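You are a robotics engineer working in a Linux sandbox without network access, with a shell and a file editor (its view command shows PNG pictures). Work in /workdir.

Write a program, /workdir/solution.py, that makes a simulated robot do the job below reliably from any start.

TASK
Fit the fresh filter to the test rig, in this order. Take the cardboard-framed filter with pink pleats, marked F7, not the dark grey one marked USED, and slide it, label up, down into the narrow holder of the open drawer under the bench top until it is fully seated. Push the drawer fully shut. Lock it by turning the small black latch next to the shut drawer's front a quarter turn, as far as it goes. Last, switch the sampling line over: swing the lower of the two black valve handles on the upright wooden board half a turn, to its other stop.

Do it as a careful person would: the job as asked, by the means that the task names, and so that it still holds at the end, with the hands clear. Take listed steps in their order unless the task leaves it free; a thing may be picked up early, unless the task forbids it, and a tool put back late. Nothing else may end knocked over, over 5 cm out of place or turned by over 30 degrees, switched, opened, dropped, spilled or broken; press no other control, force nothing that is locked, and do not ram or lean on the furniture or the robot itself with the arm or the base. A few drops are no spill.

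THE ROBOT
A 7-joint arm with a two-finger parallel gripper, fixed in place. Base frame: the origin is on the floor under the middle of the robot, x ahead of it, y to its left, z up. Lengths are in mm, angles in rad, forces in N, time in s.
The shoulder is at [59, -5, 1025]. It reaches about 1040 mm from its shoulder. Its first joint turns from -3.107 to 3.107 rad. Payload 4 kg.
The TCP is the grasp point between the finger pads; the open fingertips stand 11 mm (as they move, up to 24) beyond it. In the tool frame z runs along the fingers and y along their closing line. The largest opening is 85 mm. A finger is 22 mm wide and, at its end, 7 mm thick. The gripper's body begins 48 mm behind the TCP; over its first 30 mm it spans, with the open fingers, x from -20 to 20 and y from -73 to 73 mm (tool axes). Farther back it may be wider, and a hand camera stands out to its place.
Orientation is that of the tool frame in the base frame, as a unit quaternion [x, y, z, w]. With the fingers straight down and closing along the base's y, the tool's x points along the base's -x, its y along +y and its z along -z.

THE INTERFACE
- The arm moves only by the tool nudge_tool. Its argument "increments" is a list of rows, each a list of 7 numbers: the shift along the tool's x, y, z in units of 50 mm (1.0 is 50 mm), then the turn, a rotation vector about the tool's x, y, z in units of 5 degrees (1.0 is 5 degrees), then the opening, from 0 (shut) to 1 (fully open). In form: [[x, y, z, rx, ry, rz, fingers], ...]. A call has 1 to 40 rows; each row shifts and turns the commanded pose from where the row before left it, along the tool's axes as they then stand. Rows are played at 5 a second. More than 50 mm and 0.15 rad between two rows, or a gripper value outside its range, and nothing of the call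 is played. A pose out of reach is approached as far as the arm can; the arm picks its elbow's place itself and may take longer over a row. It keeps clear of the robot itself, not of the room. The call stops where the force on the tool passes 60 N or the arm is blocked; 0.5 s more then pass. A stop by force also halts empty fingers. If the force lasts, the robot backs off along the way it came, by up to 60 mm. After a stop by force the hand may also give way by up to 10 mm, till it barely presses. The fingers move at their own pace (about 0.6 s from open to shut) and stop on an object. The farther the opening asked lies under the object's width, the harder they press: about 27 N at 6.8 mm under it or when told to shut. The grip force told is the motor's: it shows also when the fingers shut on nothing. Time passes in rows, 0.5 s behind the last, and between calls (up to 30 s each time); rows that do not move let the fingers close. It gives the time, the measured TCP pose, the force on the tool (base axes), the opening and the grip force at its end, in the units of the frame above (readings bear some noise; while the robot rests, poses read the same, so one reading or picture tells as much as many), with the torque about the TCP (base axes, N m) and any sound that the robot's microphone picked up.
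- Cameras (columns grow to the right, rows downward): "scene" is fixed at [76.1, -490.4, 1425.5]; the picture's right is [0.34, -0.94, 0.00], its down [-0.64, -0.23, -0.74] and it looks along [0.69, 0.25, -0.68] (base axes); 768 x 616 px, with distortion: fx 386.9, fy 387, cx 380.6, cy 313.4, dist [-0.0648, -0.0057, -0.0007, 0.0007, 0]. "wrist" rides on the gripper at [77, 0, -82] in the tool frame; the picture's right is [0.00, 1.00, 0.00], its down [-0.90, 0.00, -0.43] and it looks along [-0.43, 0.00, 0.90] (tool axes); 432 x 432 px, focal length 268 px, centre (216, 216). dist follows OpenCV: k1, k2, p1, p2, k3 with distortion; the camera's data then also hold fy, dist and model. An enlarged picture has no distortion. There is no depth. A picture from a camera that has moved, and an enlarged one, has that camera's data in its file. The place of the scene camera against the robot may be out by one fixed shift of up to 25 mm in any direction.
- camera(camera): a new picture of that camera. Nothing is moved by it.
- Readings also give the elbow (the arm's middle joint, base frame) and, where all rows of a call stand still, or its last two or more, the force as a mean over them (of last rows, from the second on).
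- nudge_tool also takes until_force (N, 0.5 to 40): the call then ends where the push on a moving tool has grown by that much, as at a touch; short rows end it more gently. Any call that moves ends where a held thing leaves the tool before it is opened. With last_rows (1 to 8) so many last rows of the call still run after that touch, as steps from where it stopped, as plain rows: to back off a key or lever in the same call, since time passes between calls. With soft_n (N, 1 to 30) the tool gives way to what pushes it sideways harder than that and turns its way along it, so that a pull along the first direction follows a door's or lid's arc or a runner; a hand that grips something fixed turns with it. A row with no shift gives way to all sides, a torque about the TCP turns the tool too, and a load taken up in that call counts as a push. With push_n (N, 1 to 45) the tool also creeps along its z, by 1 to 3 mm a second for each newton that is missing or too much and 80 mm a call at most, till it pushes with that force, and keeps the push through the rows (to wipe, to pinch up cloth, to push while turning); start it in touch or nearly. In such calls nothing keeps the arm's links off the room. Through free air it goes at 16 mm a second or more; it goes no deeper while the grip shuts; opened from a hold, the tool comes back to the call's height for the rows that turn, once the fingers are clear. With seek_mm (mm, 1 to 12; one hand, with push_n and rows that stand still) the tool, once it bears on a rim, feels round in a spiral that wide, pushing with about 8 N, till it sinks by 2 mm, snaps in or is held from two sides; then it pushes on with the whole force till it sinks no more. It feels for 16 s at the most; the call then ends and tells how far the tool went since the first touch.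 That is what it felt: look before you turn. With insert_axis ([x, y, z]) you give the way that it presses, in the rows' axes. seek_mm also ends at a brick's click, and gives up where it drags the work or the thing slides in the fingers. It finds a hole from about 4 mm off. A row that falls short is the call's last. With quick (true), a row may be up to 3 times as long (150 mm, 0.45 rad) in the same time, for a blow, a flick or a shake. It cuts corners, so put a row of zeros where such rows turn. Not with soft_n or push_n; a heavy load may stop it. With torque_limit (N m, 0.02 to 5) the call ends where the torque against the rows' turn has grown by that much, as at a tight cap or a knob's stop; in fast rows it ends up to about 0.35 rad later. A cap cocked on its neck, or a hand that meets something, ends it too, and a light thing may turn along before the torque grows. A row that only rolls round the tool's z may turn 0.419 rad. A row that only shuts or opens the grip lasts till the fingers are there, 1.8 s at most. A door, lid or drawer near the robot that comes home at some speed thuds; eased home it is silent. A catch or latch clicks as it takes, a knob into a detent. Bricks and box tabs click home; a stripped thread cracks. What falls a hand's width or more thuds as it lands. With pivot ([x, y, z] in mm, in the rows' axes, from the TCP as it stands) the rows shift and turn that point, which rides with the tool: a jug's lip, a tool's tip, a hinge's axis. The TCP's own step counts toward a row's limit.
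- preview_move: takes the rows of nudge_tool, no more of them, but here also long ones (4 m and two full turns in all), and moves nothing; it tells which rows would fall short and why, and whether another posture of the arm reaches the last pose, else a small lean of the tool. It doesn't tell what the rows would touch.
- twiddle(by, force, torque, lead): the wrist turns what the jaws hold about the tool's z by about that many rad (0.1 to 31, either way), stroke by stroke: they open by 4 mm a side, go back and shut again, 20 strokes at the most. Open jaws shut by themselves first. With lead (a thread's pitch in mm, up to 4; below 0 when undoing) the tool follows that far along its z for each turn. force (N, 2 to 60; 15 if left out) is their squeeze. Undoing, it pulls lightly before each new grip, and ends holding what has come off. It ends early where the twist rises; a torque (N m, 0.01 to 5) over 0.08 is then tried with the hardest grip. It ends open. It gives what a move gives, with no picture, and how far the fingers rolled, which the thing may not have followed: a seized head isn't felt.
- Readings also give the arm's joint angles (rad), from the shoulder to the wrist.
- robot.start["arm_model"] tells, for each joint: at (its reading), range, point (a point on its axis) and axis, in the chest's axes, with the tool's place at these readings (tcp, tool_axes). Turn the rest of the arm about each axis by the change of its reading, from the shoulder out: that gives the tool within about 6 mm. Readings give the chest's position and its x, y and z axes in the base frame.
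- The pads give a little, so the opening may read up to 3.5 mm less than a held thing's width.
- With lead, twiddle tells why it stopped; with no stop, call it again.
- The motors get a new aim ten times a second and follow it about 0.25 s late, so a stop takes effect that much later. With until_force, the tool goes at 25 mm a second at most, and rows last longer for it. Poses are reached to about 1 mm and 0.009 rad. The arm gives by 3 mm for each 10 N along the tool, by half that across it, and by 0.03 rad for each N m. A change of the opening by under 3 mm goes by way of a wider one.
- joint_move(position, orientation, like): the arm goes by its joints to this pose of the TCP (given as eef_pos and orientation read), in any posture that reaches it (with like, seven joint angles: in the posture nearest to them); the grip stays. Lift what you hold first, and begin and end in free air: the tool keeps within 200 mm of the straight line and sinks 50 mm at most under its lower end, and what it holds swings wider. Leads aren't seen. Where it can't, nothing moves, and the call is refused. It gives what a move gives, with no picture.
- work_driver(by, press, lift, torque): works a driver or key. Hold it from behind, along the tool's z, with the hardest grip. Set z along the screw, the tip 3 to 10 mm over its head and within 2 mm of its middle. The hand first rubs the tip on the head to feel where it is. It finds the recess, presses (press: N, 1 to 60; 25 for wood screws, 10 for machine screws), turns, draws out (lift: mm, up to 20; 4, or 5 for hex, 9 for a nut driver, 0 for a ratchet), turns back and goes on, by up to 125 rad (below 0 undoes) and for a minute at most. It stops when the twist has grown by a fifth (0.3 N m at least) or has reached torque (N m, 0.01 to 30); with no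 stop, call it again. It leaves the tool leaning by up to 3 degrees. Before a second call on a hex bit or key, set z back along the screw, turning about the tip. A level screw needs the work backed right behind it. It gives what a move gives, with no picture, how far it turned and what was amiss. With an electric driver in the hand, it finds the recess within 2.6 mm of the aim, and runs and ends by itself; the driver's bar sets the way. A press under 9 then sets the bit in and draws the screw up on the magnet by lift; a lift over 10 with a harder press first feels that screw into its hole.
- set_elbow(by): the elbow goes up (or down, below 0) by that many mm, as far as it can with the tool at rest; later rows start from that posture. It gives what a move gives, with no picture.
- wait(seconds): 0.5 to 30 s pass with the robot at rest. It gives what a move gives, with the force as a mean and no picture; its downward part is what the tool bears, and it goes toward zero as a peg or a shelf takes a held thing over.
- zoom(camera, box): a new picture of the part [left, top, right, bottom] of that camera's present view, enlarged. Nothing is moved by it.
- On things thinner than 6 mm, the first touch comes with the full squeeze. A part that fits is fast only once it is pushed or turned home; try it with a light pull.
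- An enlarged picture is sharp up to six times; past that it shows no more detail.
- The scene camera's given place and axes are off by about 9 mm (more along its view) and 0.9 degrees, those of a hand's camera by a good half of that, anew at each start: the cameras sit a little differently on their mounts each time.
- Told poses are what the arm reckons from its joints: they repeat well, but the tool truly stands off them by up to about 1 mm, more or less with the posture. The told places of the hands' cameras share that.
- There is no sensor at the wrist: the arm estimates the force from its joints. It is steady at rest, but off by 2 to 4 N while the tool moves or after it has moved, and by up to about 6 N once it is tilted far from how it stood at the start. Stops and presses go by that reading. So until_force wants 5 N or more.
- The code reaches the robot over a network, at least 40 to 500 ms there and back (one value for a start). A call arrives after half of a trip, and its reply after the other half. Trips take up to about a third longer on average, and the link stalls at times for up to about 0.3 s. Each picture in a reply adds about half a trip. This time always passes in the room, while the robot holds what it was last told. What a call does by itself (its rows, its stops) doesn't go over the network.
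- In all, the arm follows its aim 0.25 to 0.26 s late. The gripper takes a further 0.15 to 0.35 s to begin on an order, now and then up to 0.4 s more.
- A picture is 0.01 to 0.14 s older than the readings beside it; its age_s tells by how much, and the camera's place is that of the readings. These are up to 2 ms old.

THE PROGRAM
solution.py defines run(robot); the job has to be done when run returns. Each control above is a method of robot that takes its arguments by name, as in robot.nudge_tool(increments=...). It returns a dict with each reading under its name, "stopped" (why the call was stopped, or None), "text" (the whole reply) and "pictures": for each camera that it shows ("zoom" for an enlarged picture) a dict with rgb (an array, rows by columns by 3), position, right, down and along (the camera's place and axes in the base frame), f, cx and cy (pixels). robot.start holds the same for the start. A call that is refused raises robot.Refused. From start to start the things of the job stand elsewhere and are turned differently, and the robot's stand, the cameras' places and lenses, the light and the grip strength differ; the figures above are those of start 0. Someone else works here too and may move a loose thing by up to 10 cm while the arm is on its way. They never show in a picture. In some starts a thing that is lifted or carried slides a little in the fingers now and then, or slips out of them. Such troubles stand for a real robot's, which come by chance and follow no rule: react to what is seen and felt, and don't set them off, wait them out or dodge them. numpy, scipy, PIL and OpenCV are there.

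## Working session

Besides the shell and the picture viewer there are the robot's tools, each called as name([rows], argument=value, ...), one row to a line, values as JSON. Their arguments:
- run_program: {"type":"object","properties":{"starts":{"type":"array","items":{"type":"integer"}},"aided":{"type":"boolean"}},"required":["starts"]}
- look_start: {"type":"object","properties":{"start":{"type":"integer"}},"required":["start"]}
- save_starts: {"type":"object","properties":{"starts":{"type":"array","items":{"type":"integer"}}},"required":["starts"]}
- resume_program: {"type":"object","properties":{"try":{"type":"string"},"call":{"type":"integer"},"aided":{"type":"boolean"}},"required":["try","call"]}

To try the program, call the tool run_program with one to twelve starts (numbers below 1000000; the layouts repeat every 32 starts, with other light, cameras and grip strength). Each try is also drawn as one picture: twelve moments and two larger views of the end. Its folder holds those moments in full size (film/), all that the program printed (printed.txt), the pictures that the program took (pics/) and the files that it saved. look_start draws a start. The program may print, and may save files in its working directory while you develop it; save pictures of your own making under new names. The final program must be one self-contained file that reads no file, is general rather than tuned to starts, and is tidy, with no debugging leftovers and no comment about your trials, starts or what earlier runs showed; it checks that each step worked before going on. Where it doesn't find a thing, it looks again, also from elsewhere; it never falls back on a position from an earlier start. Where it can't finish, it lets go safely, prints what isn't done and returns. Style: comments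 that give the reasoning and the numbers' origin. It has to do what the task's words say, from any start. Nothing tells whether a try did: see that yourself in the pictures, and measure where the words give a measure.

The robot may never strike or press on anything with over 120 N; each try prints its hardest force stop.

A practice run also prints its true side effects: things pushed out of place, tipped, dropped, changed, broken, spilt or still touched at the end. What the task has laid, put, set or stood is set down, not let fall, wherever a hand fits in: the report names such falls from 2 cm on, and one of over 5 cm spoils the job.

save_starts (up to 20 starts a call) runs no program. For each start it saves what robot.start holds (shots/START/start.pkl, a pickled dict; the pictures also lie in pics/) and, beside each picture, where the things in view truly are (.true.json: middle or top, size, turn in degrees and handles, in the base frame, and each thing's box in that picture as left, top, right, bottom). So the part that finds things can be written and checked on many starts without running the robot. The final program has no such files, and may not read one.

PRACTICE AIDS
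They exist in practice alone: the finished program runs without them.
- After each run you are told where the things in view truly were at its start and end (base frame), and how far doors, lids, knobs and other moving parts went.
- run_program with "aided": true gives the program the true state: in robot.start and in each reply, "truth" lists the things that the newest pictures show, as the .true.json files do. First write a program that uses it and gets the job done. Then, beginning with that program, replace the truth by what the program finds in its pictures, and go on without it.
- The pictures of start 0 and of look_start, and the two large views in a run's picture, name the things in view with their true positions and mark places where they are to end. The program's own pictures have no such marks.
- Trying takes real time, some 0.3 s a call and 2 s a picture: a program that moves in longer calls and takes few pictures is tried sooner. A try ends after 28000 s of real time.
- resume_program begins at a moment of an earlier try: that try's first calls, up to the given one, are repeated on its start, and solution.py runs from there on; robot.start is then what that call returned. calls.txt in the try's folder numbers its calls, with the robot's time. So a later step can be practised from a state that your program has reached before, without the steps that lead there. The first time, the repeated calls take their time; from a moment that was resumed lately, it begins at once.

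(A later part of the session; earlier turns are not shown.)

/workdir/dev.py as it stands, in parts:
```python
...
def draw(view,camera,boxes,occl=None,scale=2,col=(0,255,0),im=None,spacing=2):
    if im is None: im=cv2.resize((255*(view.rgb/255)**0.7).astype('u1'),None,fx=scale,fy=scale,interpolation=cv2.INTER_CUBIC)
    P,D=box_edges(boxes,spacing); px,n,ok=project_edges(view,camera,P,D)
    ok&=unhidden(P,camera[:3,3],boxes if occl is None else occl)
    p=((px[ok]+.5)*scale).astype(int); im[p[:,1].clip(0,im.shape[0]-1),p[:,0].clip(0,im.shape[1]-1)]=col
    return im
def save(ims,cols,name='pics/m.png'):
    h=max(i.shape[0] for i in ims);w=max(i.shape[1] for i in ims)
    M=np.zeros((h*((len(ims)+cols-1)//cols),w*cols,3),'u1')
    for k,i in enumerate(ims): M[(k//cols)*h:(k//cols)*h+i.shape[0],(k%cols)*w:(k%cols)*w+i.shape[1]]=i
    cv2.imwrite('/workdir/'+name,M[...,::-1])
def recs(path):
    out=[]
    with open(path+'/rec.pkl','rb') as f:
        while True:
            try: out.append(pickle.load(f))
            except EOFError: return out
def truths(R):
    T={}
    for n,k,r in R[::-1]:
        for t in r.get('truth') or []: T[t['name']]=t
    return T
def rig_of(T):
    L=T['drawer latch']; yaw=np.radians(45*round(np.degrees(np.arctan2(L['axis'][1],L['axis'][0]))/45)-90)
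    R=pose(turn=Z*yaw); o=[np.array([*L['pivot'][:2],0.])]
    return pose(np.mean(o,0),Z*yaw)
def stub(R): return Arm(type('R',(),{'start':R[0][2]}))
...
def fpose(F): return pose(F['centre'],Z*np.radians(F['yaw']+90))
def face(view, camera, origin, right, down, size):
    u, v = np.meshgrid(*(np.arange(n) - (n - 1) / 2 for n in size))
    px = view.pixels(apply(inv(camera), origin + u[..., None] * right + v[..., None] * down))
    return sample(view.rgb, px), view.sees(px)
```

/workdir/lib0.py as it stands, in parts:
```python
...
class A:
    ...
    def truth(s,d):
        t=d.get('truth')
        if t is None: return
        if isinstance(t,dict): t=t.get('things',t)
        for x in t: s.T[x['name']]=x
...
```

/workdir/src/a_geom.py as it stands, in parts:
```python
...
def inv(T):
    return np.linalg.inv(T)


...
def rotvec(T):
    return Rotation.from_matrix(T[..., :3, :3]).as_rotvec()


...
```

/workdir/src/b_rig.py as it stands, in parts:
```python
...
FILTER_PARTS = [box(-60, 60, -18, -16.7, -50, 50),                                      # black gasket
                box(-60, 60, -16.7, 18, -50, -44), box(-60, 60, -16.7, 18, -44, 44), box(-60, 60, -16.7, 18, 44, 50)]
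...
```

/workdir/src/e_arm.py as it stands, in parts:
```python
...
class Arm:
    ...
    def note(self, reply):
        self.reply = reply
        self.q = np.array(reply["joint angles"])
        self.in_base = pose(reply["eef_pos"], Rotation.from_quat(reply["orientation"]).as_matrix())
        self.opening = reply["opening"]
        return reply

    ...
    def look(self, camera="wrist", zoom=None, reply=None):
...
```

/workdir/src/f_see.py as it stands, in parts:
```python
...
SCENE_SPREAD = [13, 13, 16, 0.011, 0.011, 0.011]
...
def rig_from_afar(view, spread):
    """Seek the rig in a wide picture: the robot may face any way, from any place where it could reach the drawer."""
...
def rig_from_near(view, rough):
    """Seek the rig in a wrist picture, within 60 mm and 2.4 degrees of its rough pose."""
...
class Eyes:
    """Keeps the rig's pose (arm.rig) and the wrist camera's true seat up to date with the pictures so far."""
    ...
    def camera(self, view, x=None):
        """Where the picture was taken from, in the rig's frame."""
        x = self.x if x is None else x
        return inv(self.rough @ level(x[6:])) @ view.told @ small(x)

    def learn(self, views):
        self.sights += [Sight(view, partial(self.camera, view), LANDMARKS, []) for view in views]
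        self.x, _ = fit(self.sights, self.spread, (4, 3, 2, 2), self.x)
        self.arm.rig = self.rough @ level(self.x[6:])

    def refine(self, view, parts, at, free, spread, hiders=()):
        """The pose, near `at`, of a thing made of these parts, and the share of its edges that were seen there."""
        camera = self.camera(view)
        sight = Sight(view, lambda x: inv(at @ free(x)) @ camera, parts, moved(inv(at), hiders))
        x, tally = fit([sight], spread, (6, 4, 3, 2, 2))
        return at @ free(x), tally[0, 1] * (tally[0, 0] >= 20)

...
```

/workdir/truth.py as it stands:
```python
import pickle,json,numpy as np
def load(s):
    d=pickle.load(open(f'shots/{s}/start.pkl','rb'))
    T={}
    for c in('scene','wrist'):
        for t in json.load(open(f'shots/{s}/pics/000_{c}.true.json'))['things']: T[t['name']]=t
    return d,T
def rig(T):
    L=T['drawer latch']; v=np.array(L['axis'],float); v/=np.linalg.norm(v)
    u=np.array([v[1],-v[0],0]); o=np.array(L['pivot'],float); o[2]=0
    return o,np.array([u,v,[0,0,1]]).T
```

```bash
cd /workdir && sed -n 1,36p runs/009_start1/log.txt | cut -c1-250; echo; grep -v '^  ' runs/009_start2/log.txt | cut -c1-250| head -20; echo; sed -n '18,$p' runs/009_start3/log.txt | cut -c1-250
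```

```text
rig_from_afar ('[644.6 222.7   0. ] r[  0.    0.  -45.5]', array([1862. ,   67.2]))
  #1 joint 0 t9 [ -99.5 -189.6  966. ] F [-1.2 -0.6 -0.4] op 85.3  
go 351 ways; cost 0.7  q [-0.18, 0.41, -0.79, 1.76, 0.34, 1.07, 2.75]
  #2 camera
rig_from_near ('[670.  229.5   0. ] r[  0.    0.  -44.9]', array([1337. ,   81.2]))
  #3 joint 0 t14 [  11.1 -225.9  938.5] F [-0.2  0.9  0.5] op 85.3  
go 208 ways; cost 1.3  q [-0.82, 0.87, -0.83, 1.58, -0.26, 1.11, 2.37]
  #4 camera
rig_from_near ('[675.1 225.7   0. ] r[  0.    0.  -45.2]', array([1221. ,   87.9]))
learn ('[670.4 224.3   0. ] r[  0.   0. -45.]', '[-3.8 -0.4 -3.1] r[ 0.4 -0.2  0.1]')
  #5 nudge 2 t18 [   7.7 -222.5  938.6] F [0.8 0.5 0.9] op 85.3  
  #6 joint 0 t21 [-109.4  -94.4 1152.9] F [-0.6  0.5  0.5] op 85.3  
go 203 ways; cost 0.9  q [-0.9, 0.46, -1.15, 1.82, -0.91, 0.75, 1.72]
  #7 camera
learn ('[670.4 224.4   0. ] r[  0.   0. -45.]', '[-3.7 -0.6 -3.1] r[ 0.4 -0.2  0. ]')
labels {'F7': '[-70.2  63.2 950. ] r[ 0.   0.  68.8]', 'USED': '[ 44.5  86.7 950. ] r[ 0.   0.  90.2]'} TRUE [-69.3  63.1 950. ] r[ 0.  0. 69.] tilt 0
  #8 nudge 2 t26 [-108.9  -94.6 1152.6] F [ 0.2 -0.2  1.1] op 51.9  
  #9 joint 0 t58 [ 129.2 -154.9 1229.9] F [1.8 0.4 2.9] op 52.4  
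  #10 joint 0 t61 [  59.   -38.5 1093.9] F [-0.2 -0.1  0.8] op 52.4  
  #11 joint 0 t64 [ -78.7   41.3 1070.6] F [-1.6  2.   0.4] op 51.9  
go 48 ways; cost 1.1 [ 0.  0. 34.] r[178.5   0.   23.5] q [0.66, 0.7, 0.42, 0.83, -0.28, 1.4, 0.06]
  #12 camera
labels {'USED': '[ 45.8  87.3 950. ] r[ 0.  0. 90.]'} TRUE [-69.3  63.1 950. ] r[ 0.  0. 69.] tilt 0
  #13 nudge 2 t69 [ -78.8   41.9 1071. ] F [-1.9  0.8  0.7] op 85.3  
  #14 joint 0 t104 [-129.6  -52.3 1192.5] F [-1.7  1.8 -0.8] op 85.3  
go 203 ways; cost 1.6  q [-0.3, 0.26, -0.55, 1.53, -0.78, 0.98, 1.35]
  #15 camera
learn ('[670.4 224.2   0. ] r[  0.    0.  -45.1]', '[-3.9 -0.7 -3.2] r[ 0.4 -0.2  0.1]')
labels {'F7': '[-70.4  63.5 950. ] r[ 0.   0.  69.1]', 'USED': '[ 44.6  87.2 950. ] r[ 0.   0.  89.8]'} TRUE [-69.5  63.2 950. ] r[ 0.   0.  69.1] tilt 0
  #16 nudge 2 t108 [-129.5  -52.1 1192.5] F [-2.1  0.6 -0.9] op 51.9  
  #17 joint 0 t116 [ -78.7   41.7 1070.9] F [ 0.5  1.3 -0.3] op 51.9  
go 48 ways; cost 1.1 [ 0.  0. 34.] r[178.5   0.   23.5] q [0.7, 0.71, 0.53, 0.83, -0.36, 1.41, 0.11]
  #18 camera
labels {'USED': '[ 45.6  87.4 950. ] r[ 0.  0. 90.]'} TRUE [-69.5  63.2 950. ] r[ 0.   0.  69.1] tilt 0
  #19 nudge 2 t120 [ -78.8   41.7 1070.9] F [-0.8  0.6  1.5] op 85.3  
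  #20 joint 0 t154 [-129.1  -51.7 1192.1] F [-1.1 -0.4  0.8] op 85.3  

rig_from_afar ('[733.7 -75.6   0. ] r[  0.    0.  -44.9]', array([1758. ,   78.7]))
go 302 ways; cost 0.5  q [2.04, -1.15, 1.95, 0.96, 0.37, 1.68, 2.68]
rig_from_near ('[748.7 -55.5   0. ] r[  0.   0. -45.]', array([1124. ,   89.9]))
go 167 ways; cost 0.8  q [1.62, -0.87, 2.21, 1.79, -0.39, 0.79, 1.87]
rig_from_near ('[744.6 -61.5   0. ] r[  0.    0.  -44.7]', array([1164. ,   90.3]))
learn ('[742.5 -57.8   0. ] r[  0.    0.  -44.9]', '[-5.3 -2.3 -3.1] r[0.3 0.5 0.1]')
go 211 ways; cost 0.1  q [1.35, -0.46, 1.64, 2.0, -0.87, 0.78, 1.74]
learn ('[742.5 -57.5   0. ] r[  0.    0.  -44.9]', '[-5.3 -2.3 -3.2] r[0.3 0.5 0. ]')
labels {'F7': '[-37.  133.9 950. ] r[  -0.    -0.  -178.5]'} TRUE [-35.8 131.6 950. ] r[  -0.    -0.  -178.1] tilt 0
go 126 ways; cost 0.7  q [1.83, -0.52, 2.1, 1.71, -0.9, 0.46, 1.57]
learn ('[742.5 -57.6   0. ] r[  0.    0.  -44.9]', '[-5.2 -2.4 -3.1] r[0.3 0.5 0.1]')
labels {'F7': '[-35.2 134.1 950. ] r[  -0.    -0.  -178.9]', 'USED': '[173.9  87.3 950. ] r[ 0.   0.  89.5]'} TRUE [-35.9 131.6 950. ] r[  -0.    -0.  -178.1] tilt 0
go 48 ways; None q [1.83, -0.52, 2.1, 1.71, -0.9, 0.46, 1.57]
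Traceback (most recent call last):
<run_path>.Trouble: the arm has no way to take the filter to the holder


labels {'F7': '[-189.9   97.9  950. ] r[ 0.   0.  79.1]', 'USED': '[-75.6  87.1 950. ] r[ 0.   0.  90.8]'} TRUE [-189.6   97.4  950. ] r[ 0.  0. 79.] tilt 0
  #10 nudge 2 t28 [-199.5  -66.9 1192.4] F [ 0.6 -1.3 -2.7] op 52.0  
  #11 joint 0 t32 [-156.5   19.6 1162.2] F [ 0.2 -0.1 -2.3] op 52.0  
  #12 joint 0 t35 [-194.8   75.1 1070.7] F [ 0.1 -0.5 -0.6] op 52.0  
go 48 ways; cost 1.1 [ 0.  0. 34.] r[178.5   0.   23.5] q [1.02, 0.92, -0.94, 0.58, 0.76, 1.57, -0.11]
  #13 camera
labels {'F7': '[-189.6   98.2  950. ] r[ 0.  0. 79.]'} TRUE [-189.6   97.4  950. ] r[ 0.  0. 79.] tilt 0
  #14 nudge 7 t39 [-189.    98.6  983.6] F [-0.4 -1.2 -1.4] op 52.0  
  #15 nudge 2 t40 [-189.3   98.6  984.2] F [-0.2 -0.7 -1.2] op 36.0  
  #16 nudge 2 t41 [-190.4   97.9 1004.4] F [-0.8  0.1 -1.2] op 36.0  
  #17 camera
in_hand moved [-0.1 -0.3 -3.8] r[ 0.  -1.2  0. ] at [-190.    97.7  966.6] r[ 0.7 -1.3 78.9] TRUE [-189.6   96.4  970. ] r[ 0.  0. 79.] tilt 0
  #18 nudge 16 t46 [ -66.6 -104.6  956.6] F [-0.2  0.  -1.2] op 36.0  
  #19 camera
in_hand moved [ 0.4  0.1 -0.7] r[-0.  -0.8  0.1] at [ -66.3 -105.1  918.1] r[ 0.5 -0.6 89.9] TRUE [ -65.7 -106.7  922. ] r[ 0.  0. 90.] tilt 1
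  #20 nudge 6 t48 [ -66.6 -104.6  837.9] F [-0.6 -0.8 -0.3] op 36.0  
  #21 camera
in_hand moved [-0.6 -0.1  0.7] r[ 0.   0.7 -0.1] at [ -66.4 -106.2  800.2] r[-0.4  0.6 89.9] TRUE [ -65.7 -107.7  804. ] r[ 0.  0. 90.] tilt 2
  #22 nudge 2 t50 [ -66.3 -116.3  834.6] F [-0.3 -0.7 -2.1] op 36.0  
  #23 camera
in_hand moved [ 1.7 -0.  -0.9] r[-0.  -2.   0.2] at [ -66.1 -115.9  796. ] r[ 1.5 -1.2 90.1] TRUE [ -65.7 -118.7  800. ] r[ 0.  0. 90.] tilt 2
  #24 nudge 1 t52 [ -67.1 -116.   835.5] F [-1.3  1.8 -1.6] op 36.0  
  #25 camera
in_hand moved [-1.  -0.   0.3] r[ 0.   1.5 -0. ] at [ -66.6 -117.5  797.2] r[-1.   0.8 90.1] TRUE [ -66.7 -119.7  801. ] r[ 0.  0. 90.] tilt 3
  #26 nudge 1 t53 [ -65.4 -117.2  833.9] F [-0.5  0.6 -1.8] op 36.0  
  #27 camera
in_hand moved [-0.7  0.   0.1] r[-0.   0.2 -0.1] at [ -65.  -118.8  795.7] r[-0.3  0.2 89.9] TRUE [ -64.7 -119.7  800. ] r[ 0.  0. 90.] tilt 2
  #28 nudge 1 t55 [ -66.5 -115.9  835.9] F [-1.2 -1.9 -0.9] op 36.0  
  #29 nudge 15 t58 [ -66.3 -116.2  780.4] F [-1.2 -3.6  5.7] op 36.0  
  #30 camera
in_hand moved [ 2.5  0.1 -0.5] r[-0.  -0.9  0.1] at [ -66.1 -114.6  741.7] r[ 1.1 -1.2 90.2] TRUE [ -65.7 -118.7  746. ] r[ 0.  0. 90.] tilt 1
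  #31 nudge 2 t61 [ -66.6 -115.9  780.5] F [-0.8  0.   0.2] op 52.0  
  #32 nudge 6 t62 [ -66.9 -115.   896.7] F [-0.6 -0.6 -1. ] op 52.0  
  #33 camera
labels {'F7': '[ -66.2 -118.   744.5] r[ 0.   0.  90.2]'} TRUE [ -65.7 -118.7  745. ] r[ 0.  0. 90.] tilt 0
  #34 nudge 2 t64 [ -67.  -114.9  896.7] F [-0.8 -1.1 -1.7] op 0.0  
  #35 joint 0 t69 [  36.5 -438.8  878.8] F [-0.6 -1.  -1. ] op 0.0  
  #36 joint 0 t71 [ -46.2 -437.5  863.5] F [ 1.6 -0.7 -1.9] op 0.0  
go 34 ways; cost 0.9  q [-1.09, 1.74, -1.67, 2.06, 0.99, 0.91, 0.8]
  #37 nudge 4 t72 [ -45.3 -438.   802.4] F [ 1.  -1.  -1.2] op 0.0  
  #38 nudge 37 t89 [-46.9 -38.  803.3] F [ 1.6 -4.6 -2.2] op 0.0  
  #39 nudge 13 t92 [-47.3 -25.7 804.1] F [-0.3 -4.  -0.8] op 0.0 thud stopped in row 11: the force on the tool changed by as much as was ask
  #40 nudge 3 t93 [ -46.4 -115.3  802.4] F [ 0.7 -0.7 -2.3] op 0.0  
  #41 camera
      refine [ 0.8 -1.8 -0.2] r[0. 0. 0.] 0.94
  #42 nudge 2 t95 [ -46.5 -115.1  802.2] F [ 0.2 -1.3 -3. ] op 24.0  
  #43 joint 0 t97 [  95.2 -154.   746.4] F [ 1.3 -1.2 -2.3] op 24.0  
  #44 joint 0 t101 [  -0.1 -105.3  749.5] F [ 2.5 -0.6 -2.6] op 24.0  
go 10 ways; cost 2.0  q [-0.13, 1.73, -0.79, 1.57, 1.76, -0.77, -1.55]
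  #45 nudge 2 t102 [  0.1 -66.1 750.4] F [ 2.5 -1.7 -1.5] op 24.0  
  #46 nudge 5 t104 [  0.6 -30.5 750.1] F [ 2.6 -2.5 -2.2] op 24.0  
  #47 nudge 2 t105 [  0.3 -30.5 750.6] F [ 0.7 -2.  -2. ] op 10.0  
  #48 nudge 22 t110 [ -0.5 -30.4 751.6] F [ 0.9 -1.7  1.4] op 10.0  
  #49 nudge 11 t112 [ -0.5 -30.4 751.3] F [ 2.1 -1.8 -1.1] op 10.0 click stopped in row 7: the torque grew by the amount asked; the commanded p
  #50 nudge 2 t113 [ -0.5 -30.4 751.3] F [ 2.6 -1.4 -1.9] op 23.6  
  #51 nudge 4 t114 [ -1.2 -65.3 751.1] F [ 2.5 -0.4 -2.2] op 23.6  
  #52 nudge 2 t116 [   0.9 -106.   749.9] F [ 2.4 -0.4 -2.3] op 23.6  
  #53 camera
      refine [-0.4  0.   0. ] r[0. 0. 0.] 0.71
turn_of -90.0
  #54 nudge 2 t118 [   1.  -105.6  750. ] F [ 2.8 -0.8 -2.2] op 85.2  
  #55 joint 0 t120 [  13.   -89.3 1050.9] F [ 2.9 -0.6 -1.3] op 85.2  
  #56 joint 0 t122 [-200.1 -114.6 1151.8] F [-0.1 -1.2 -2.7] op 85.2  
go 188 ways; cost 0.2  q [-0.39, 0.74, -1.83, 2.07, 1.23, 0.26, -0.54]
  #57 camera
labels {'USED': '[-74.8  86.9 950. ] r[ 0.   0.  90.2]'} TRUE [-65.5 271.3 745. ] r[ 0.  0. 90.] tilt 0
turn_of -6.2
  #58 nudge 2 t126 [-199.9 -114.  1152.2] F [ 1.3 -0.7 -2.6] op 40.4  
  #59 joint 0 t131 [-300.8   21.4 1065.4] F [ 1.5 -0.4  0.3] op 40.4  
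  #60 joint 0 t135 [-287.8  113.6 1043.2] F [ 1.5 -0.8 -1.9] op 40.4  
go 5 ways; cost 1.2  q [1.03, 0.73, -0.34, 1.98, 0.3, -0.99, 1.65]
  #61 nudge 4 t136 [-288.4  120.3  973.8] F [ 2.1 -0.5 -1.6] op 40.4  
  #62 nudge 4 t138 [-287.1  149.5  973.2] F [ 2.  -1.  -1.2] op 40.4  
  #63 nudge 2 t139 [-288.1  149.4  973.3] F [ 2.6 -2.7  0.3] op 26.0  
  #64 nudge 33 t146 [-289.7  149.9  974.3] F [-2.5  0.2 -2.1] op 26.0 click 
  #65 nudge 16 t151 [-287.2  149.3  974.1] F [-0.3 -2.1  0.9] op 27.2 click 
  #66 nudge 2 t152 [-285.6  149.5  971.2] F [ 2.4 -0.9 -0.9] op 40.8  
  #67 nudge 3 t154 [-285.6  118.9  971.6] F [ 1.5 -0.3 -1.2] op 40.8  
  #68 nudge 3 t155 [-288.2  114.5 1043.3] F [ 1.7 -0.8 -2.4] op 40.8  
  #69 camera
turn_of -177.3
```

```bash
cd /workdir && cat >> dev.py <<'E'
class Replay:
    """rebuilds arm/eyes from a record; V[n] is the view of call n"""
    def __init__(s,path):
        s.R=R=recs(path); s.a=a=stub(R); s.V={}
        for i,(n,k,r) in enumerate(R):
            if 'joint angles' in r: a.note(r)
            if n in('camera','zoom'):
                v=s.V[i]=a.look(k['camera'],k.get('box'),r); v.truth={t['name']:t for t in r.get('truth') or []}; v.in_base=a.in_base; v.opening=a.opening; v.q=a.q
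        W=[v for v in s.V.values() if v.on_hand]
        T=truths(R); a.rig=rig_of(T) if T else rig_from_afar(stub(R).look('scene',reply=R[0][2]),SCENE_SPREAD)[0]; s.true=a.rig
        s.e=Eyes(a,[(v,rig_from_near(v,a.rig)[1]) for v in W[:2]]); s.e.learn(W[2:3])
    def filt(s,n,name='fine filter'): return inv(s.a.rig)@fpose(s.V[n].truth[name])
    def tool(s,n): return inv(s.a.rig)@s.V[n].in_base
def P(T): return None if T is None else '%s r%s' % (T[:3, 3].round(1), np.degrees(rotvec(T)).round(1))
def shade(v,im): 
    m=cv2.resize(v.usable.astype('u1'),im.shape[1::-1],interpolation=0)==0; im[m,2]=np.minimum(im[m,2].astype(int)+50,255); return im
E
cat > t11.py <<'E'
exec(open('dev.py').read())
ims=[]
for path,ns in (('runs/009_start1',(12,)),('runs/009_start3',(13,17,19,23,30))):
    r=Replay(path)
    for n in ns:
        v=r.V[n]; F=r.filt(n); ims.append(shade(v,draw(v,inv(F)@r.e.camera(v),FILTER_PARTS,scale=1.5,spacing=2)))
save(ims,3)
E
python3 t11.py
```

```text
(no output)
```

View /workdir/pics/m.png

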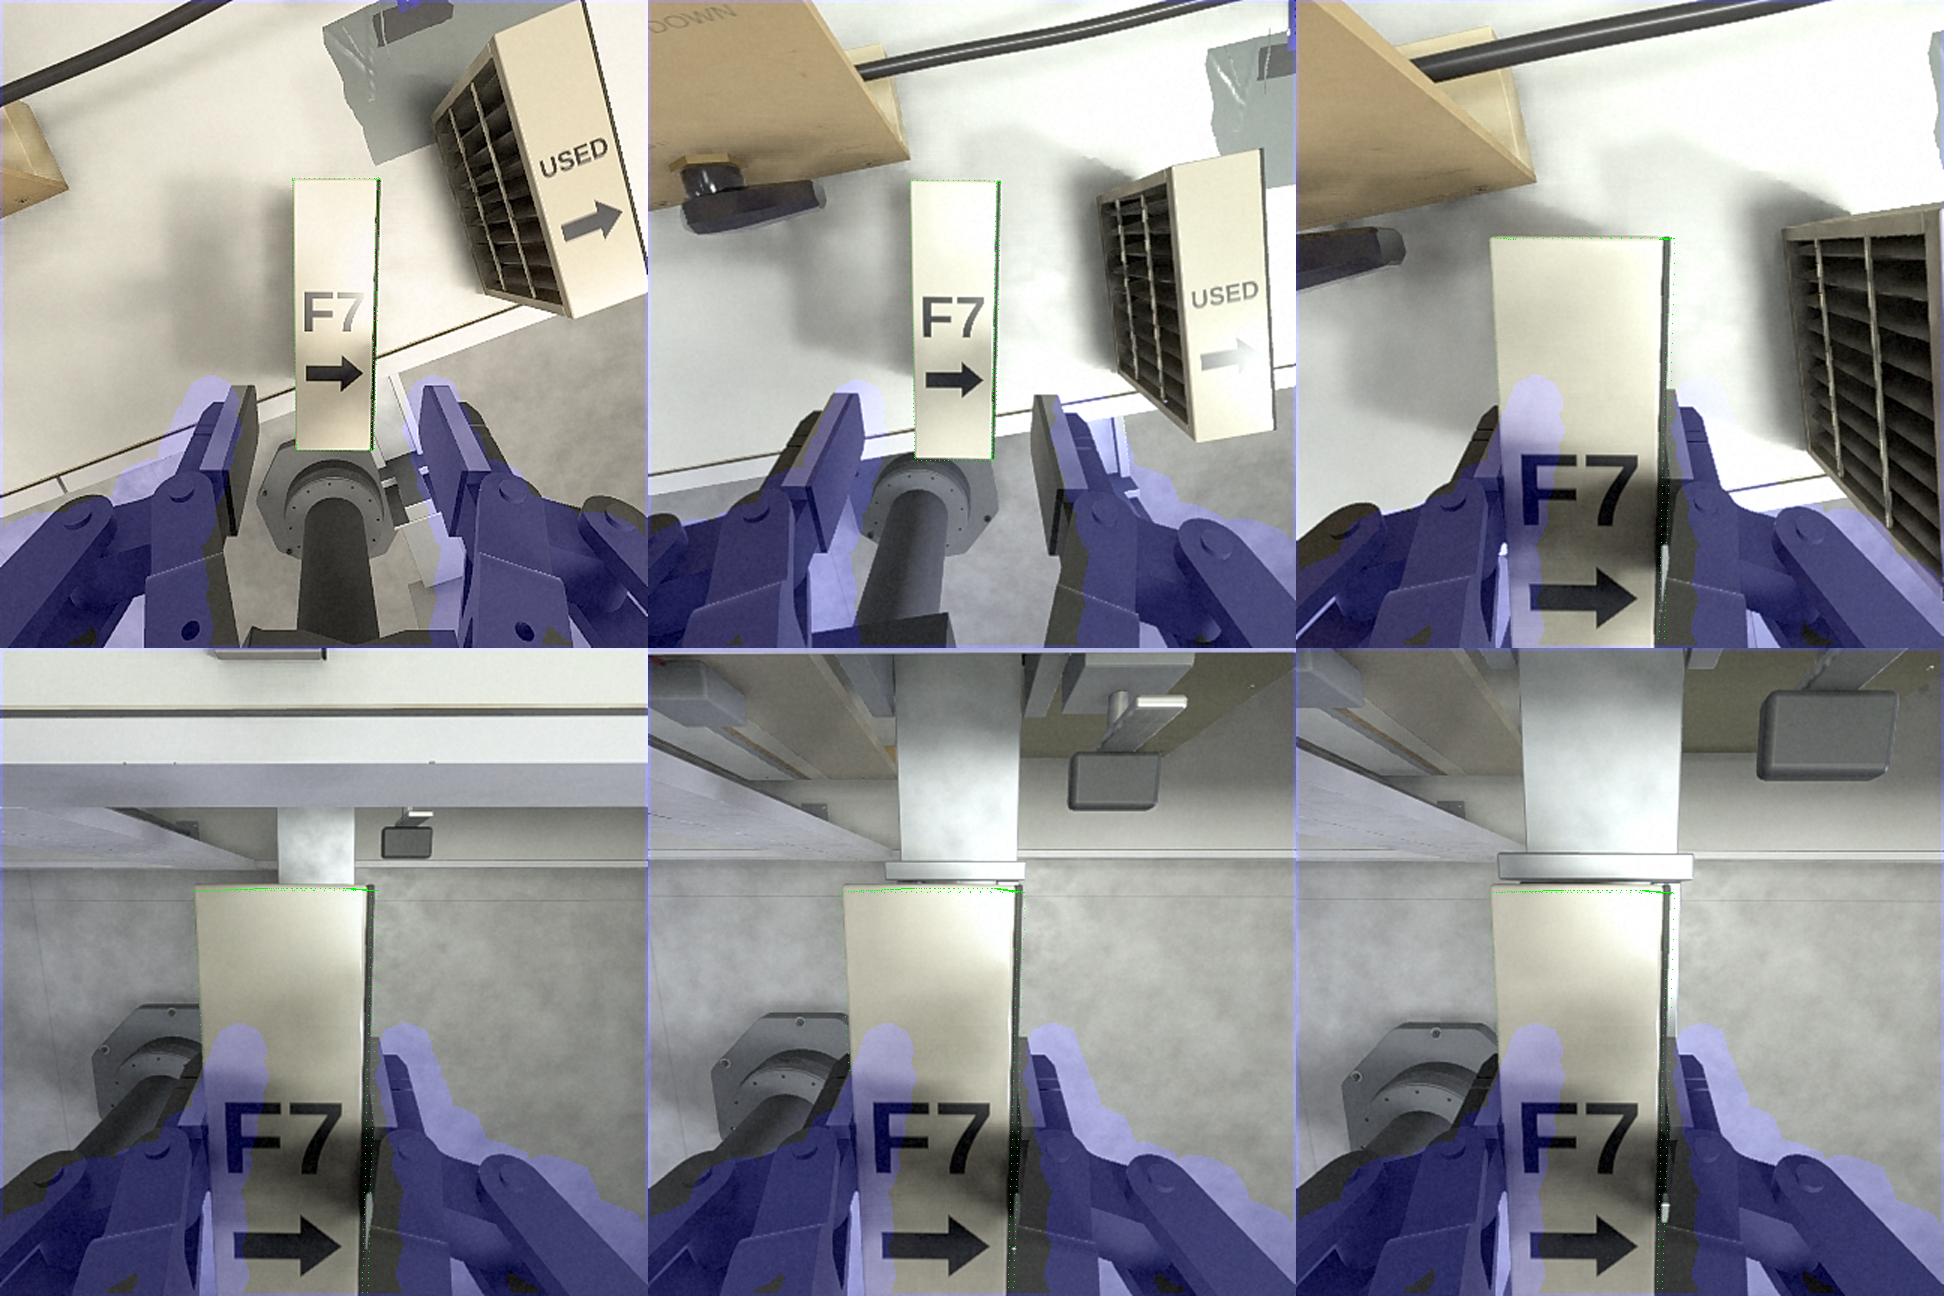

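```bash
cd /workdir && cat > t12.py <<'E'
exec(open('dev.py').read())
ims=[]
ARROW=[(-13, 19.3), (3, 19.3), (3, 14.7), (12.3, 23.2), (3, 31.7), (3, 27.1), (-13, 27.1)]
F_=[(-13.8,-13.6),(-1.4,-13.6),(-1.4,-10.6),(-10.3,-10.6),(-10.3,-5.2),(-1.8,-5.2),(-1.8,-2.2),(-10.3,-2.2),(-10.3,4.4),(-13.8,4.4)]
S_=[(0.6,-13.5),(11.9,-13.5),(11.9,-10.7),(7.8,-3.5),(6.4,4.4),(3,4.4),(4.4,-3.5),(8.5,-10.6),(0.6,-10.6)]
for path,ns in (('runs/009_start1',(12,18)),('runs/009_start3',(13,17))):
    r=Replay(path)
    for n in ns:
        v=r.V[n]; F=r.filt(n); v.usable[:]=True
        F2,sh=r.e.refine(v,FILTER_PARTS,F,level if n!=17 else small,(2,2,.02) if n!=17 else (1,1,.1,.001,.001,.01)); print(P(inv(F)@F2),sh)
        im=face(v,inv(F2)@r.e.camera(v),50*Z-10*X,-Y/12,-X/12,(480,720))[0].astype('u1')
        for pl in (ARROW,F_,S_,[(-18,-30),(18,-30),(18,50),(16.7,50),(16.7,-30),(-18,-30),(-18,50)]): cv2.polylines(im,[np.rint((np.array(pl)*12+(239.5,239.5))).astype('i4')],True,(0,255,0))
        ims.append(im)
save(ims,4)
E
python3 t12.py
```

```text
[0.3 0.3 0. ] r[ 0.   0.  -0.2] 0.8981818181818182
[0.3 0.2 0. ] r[ 0.   0.  -0.3] 0.9061371841155235
[-0.5  0.1  0. ] r[ 0.  0. -0.] 0.9017632241813602
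[ 0.1 -0.1  0. ] r[ 0.  -0.  -0.3] 0.6964980544747081
```

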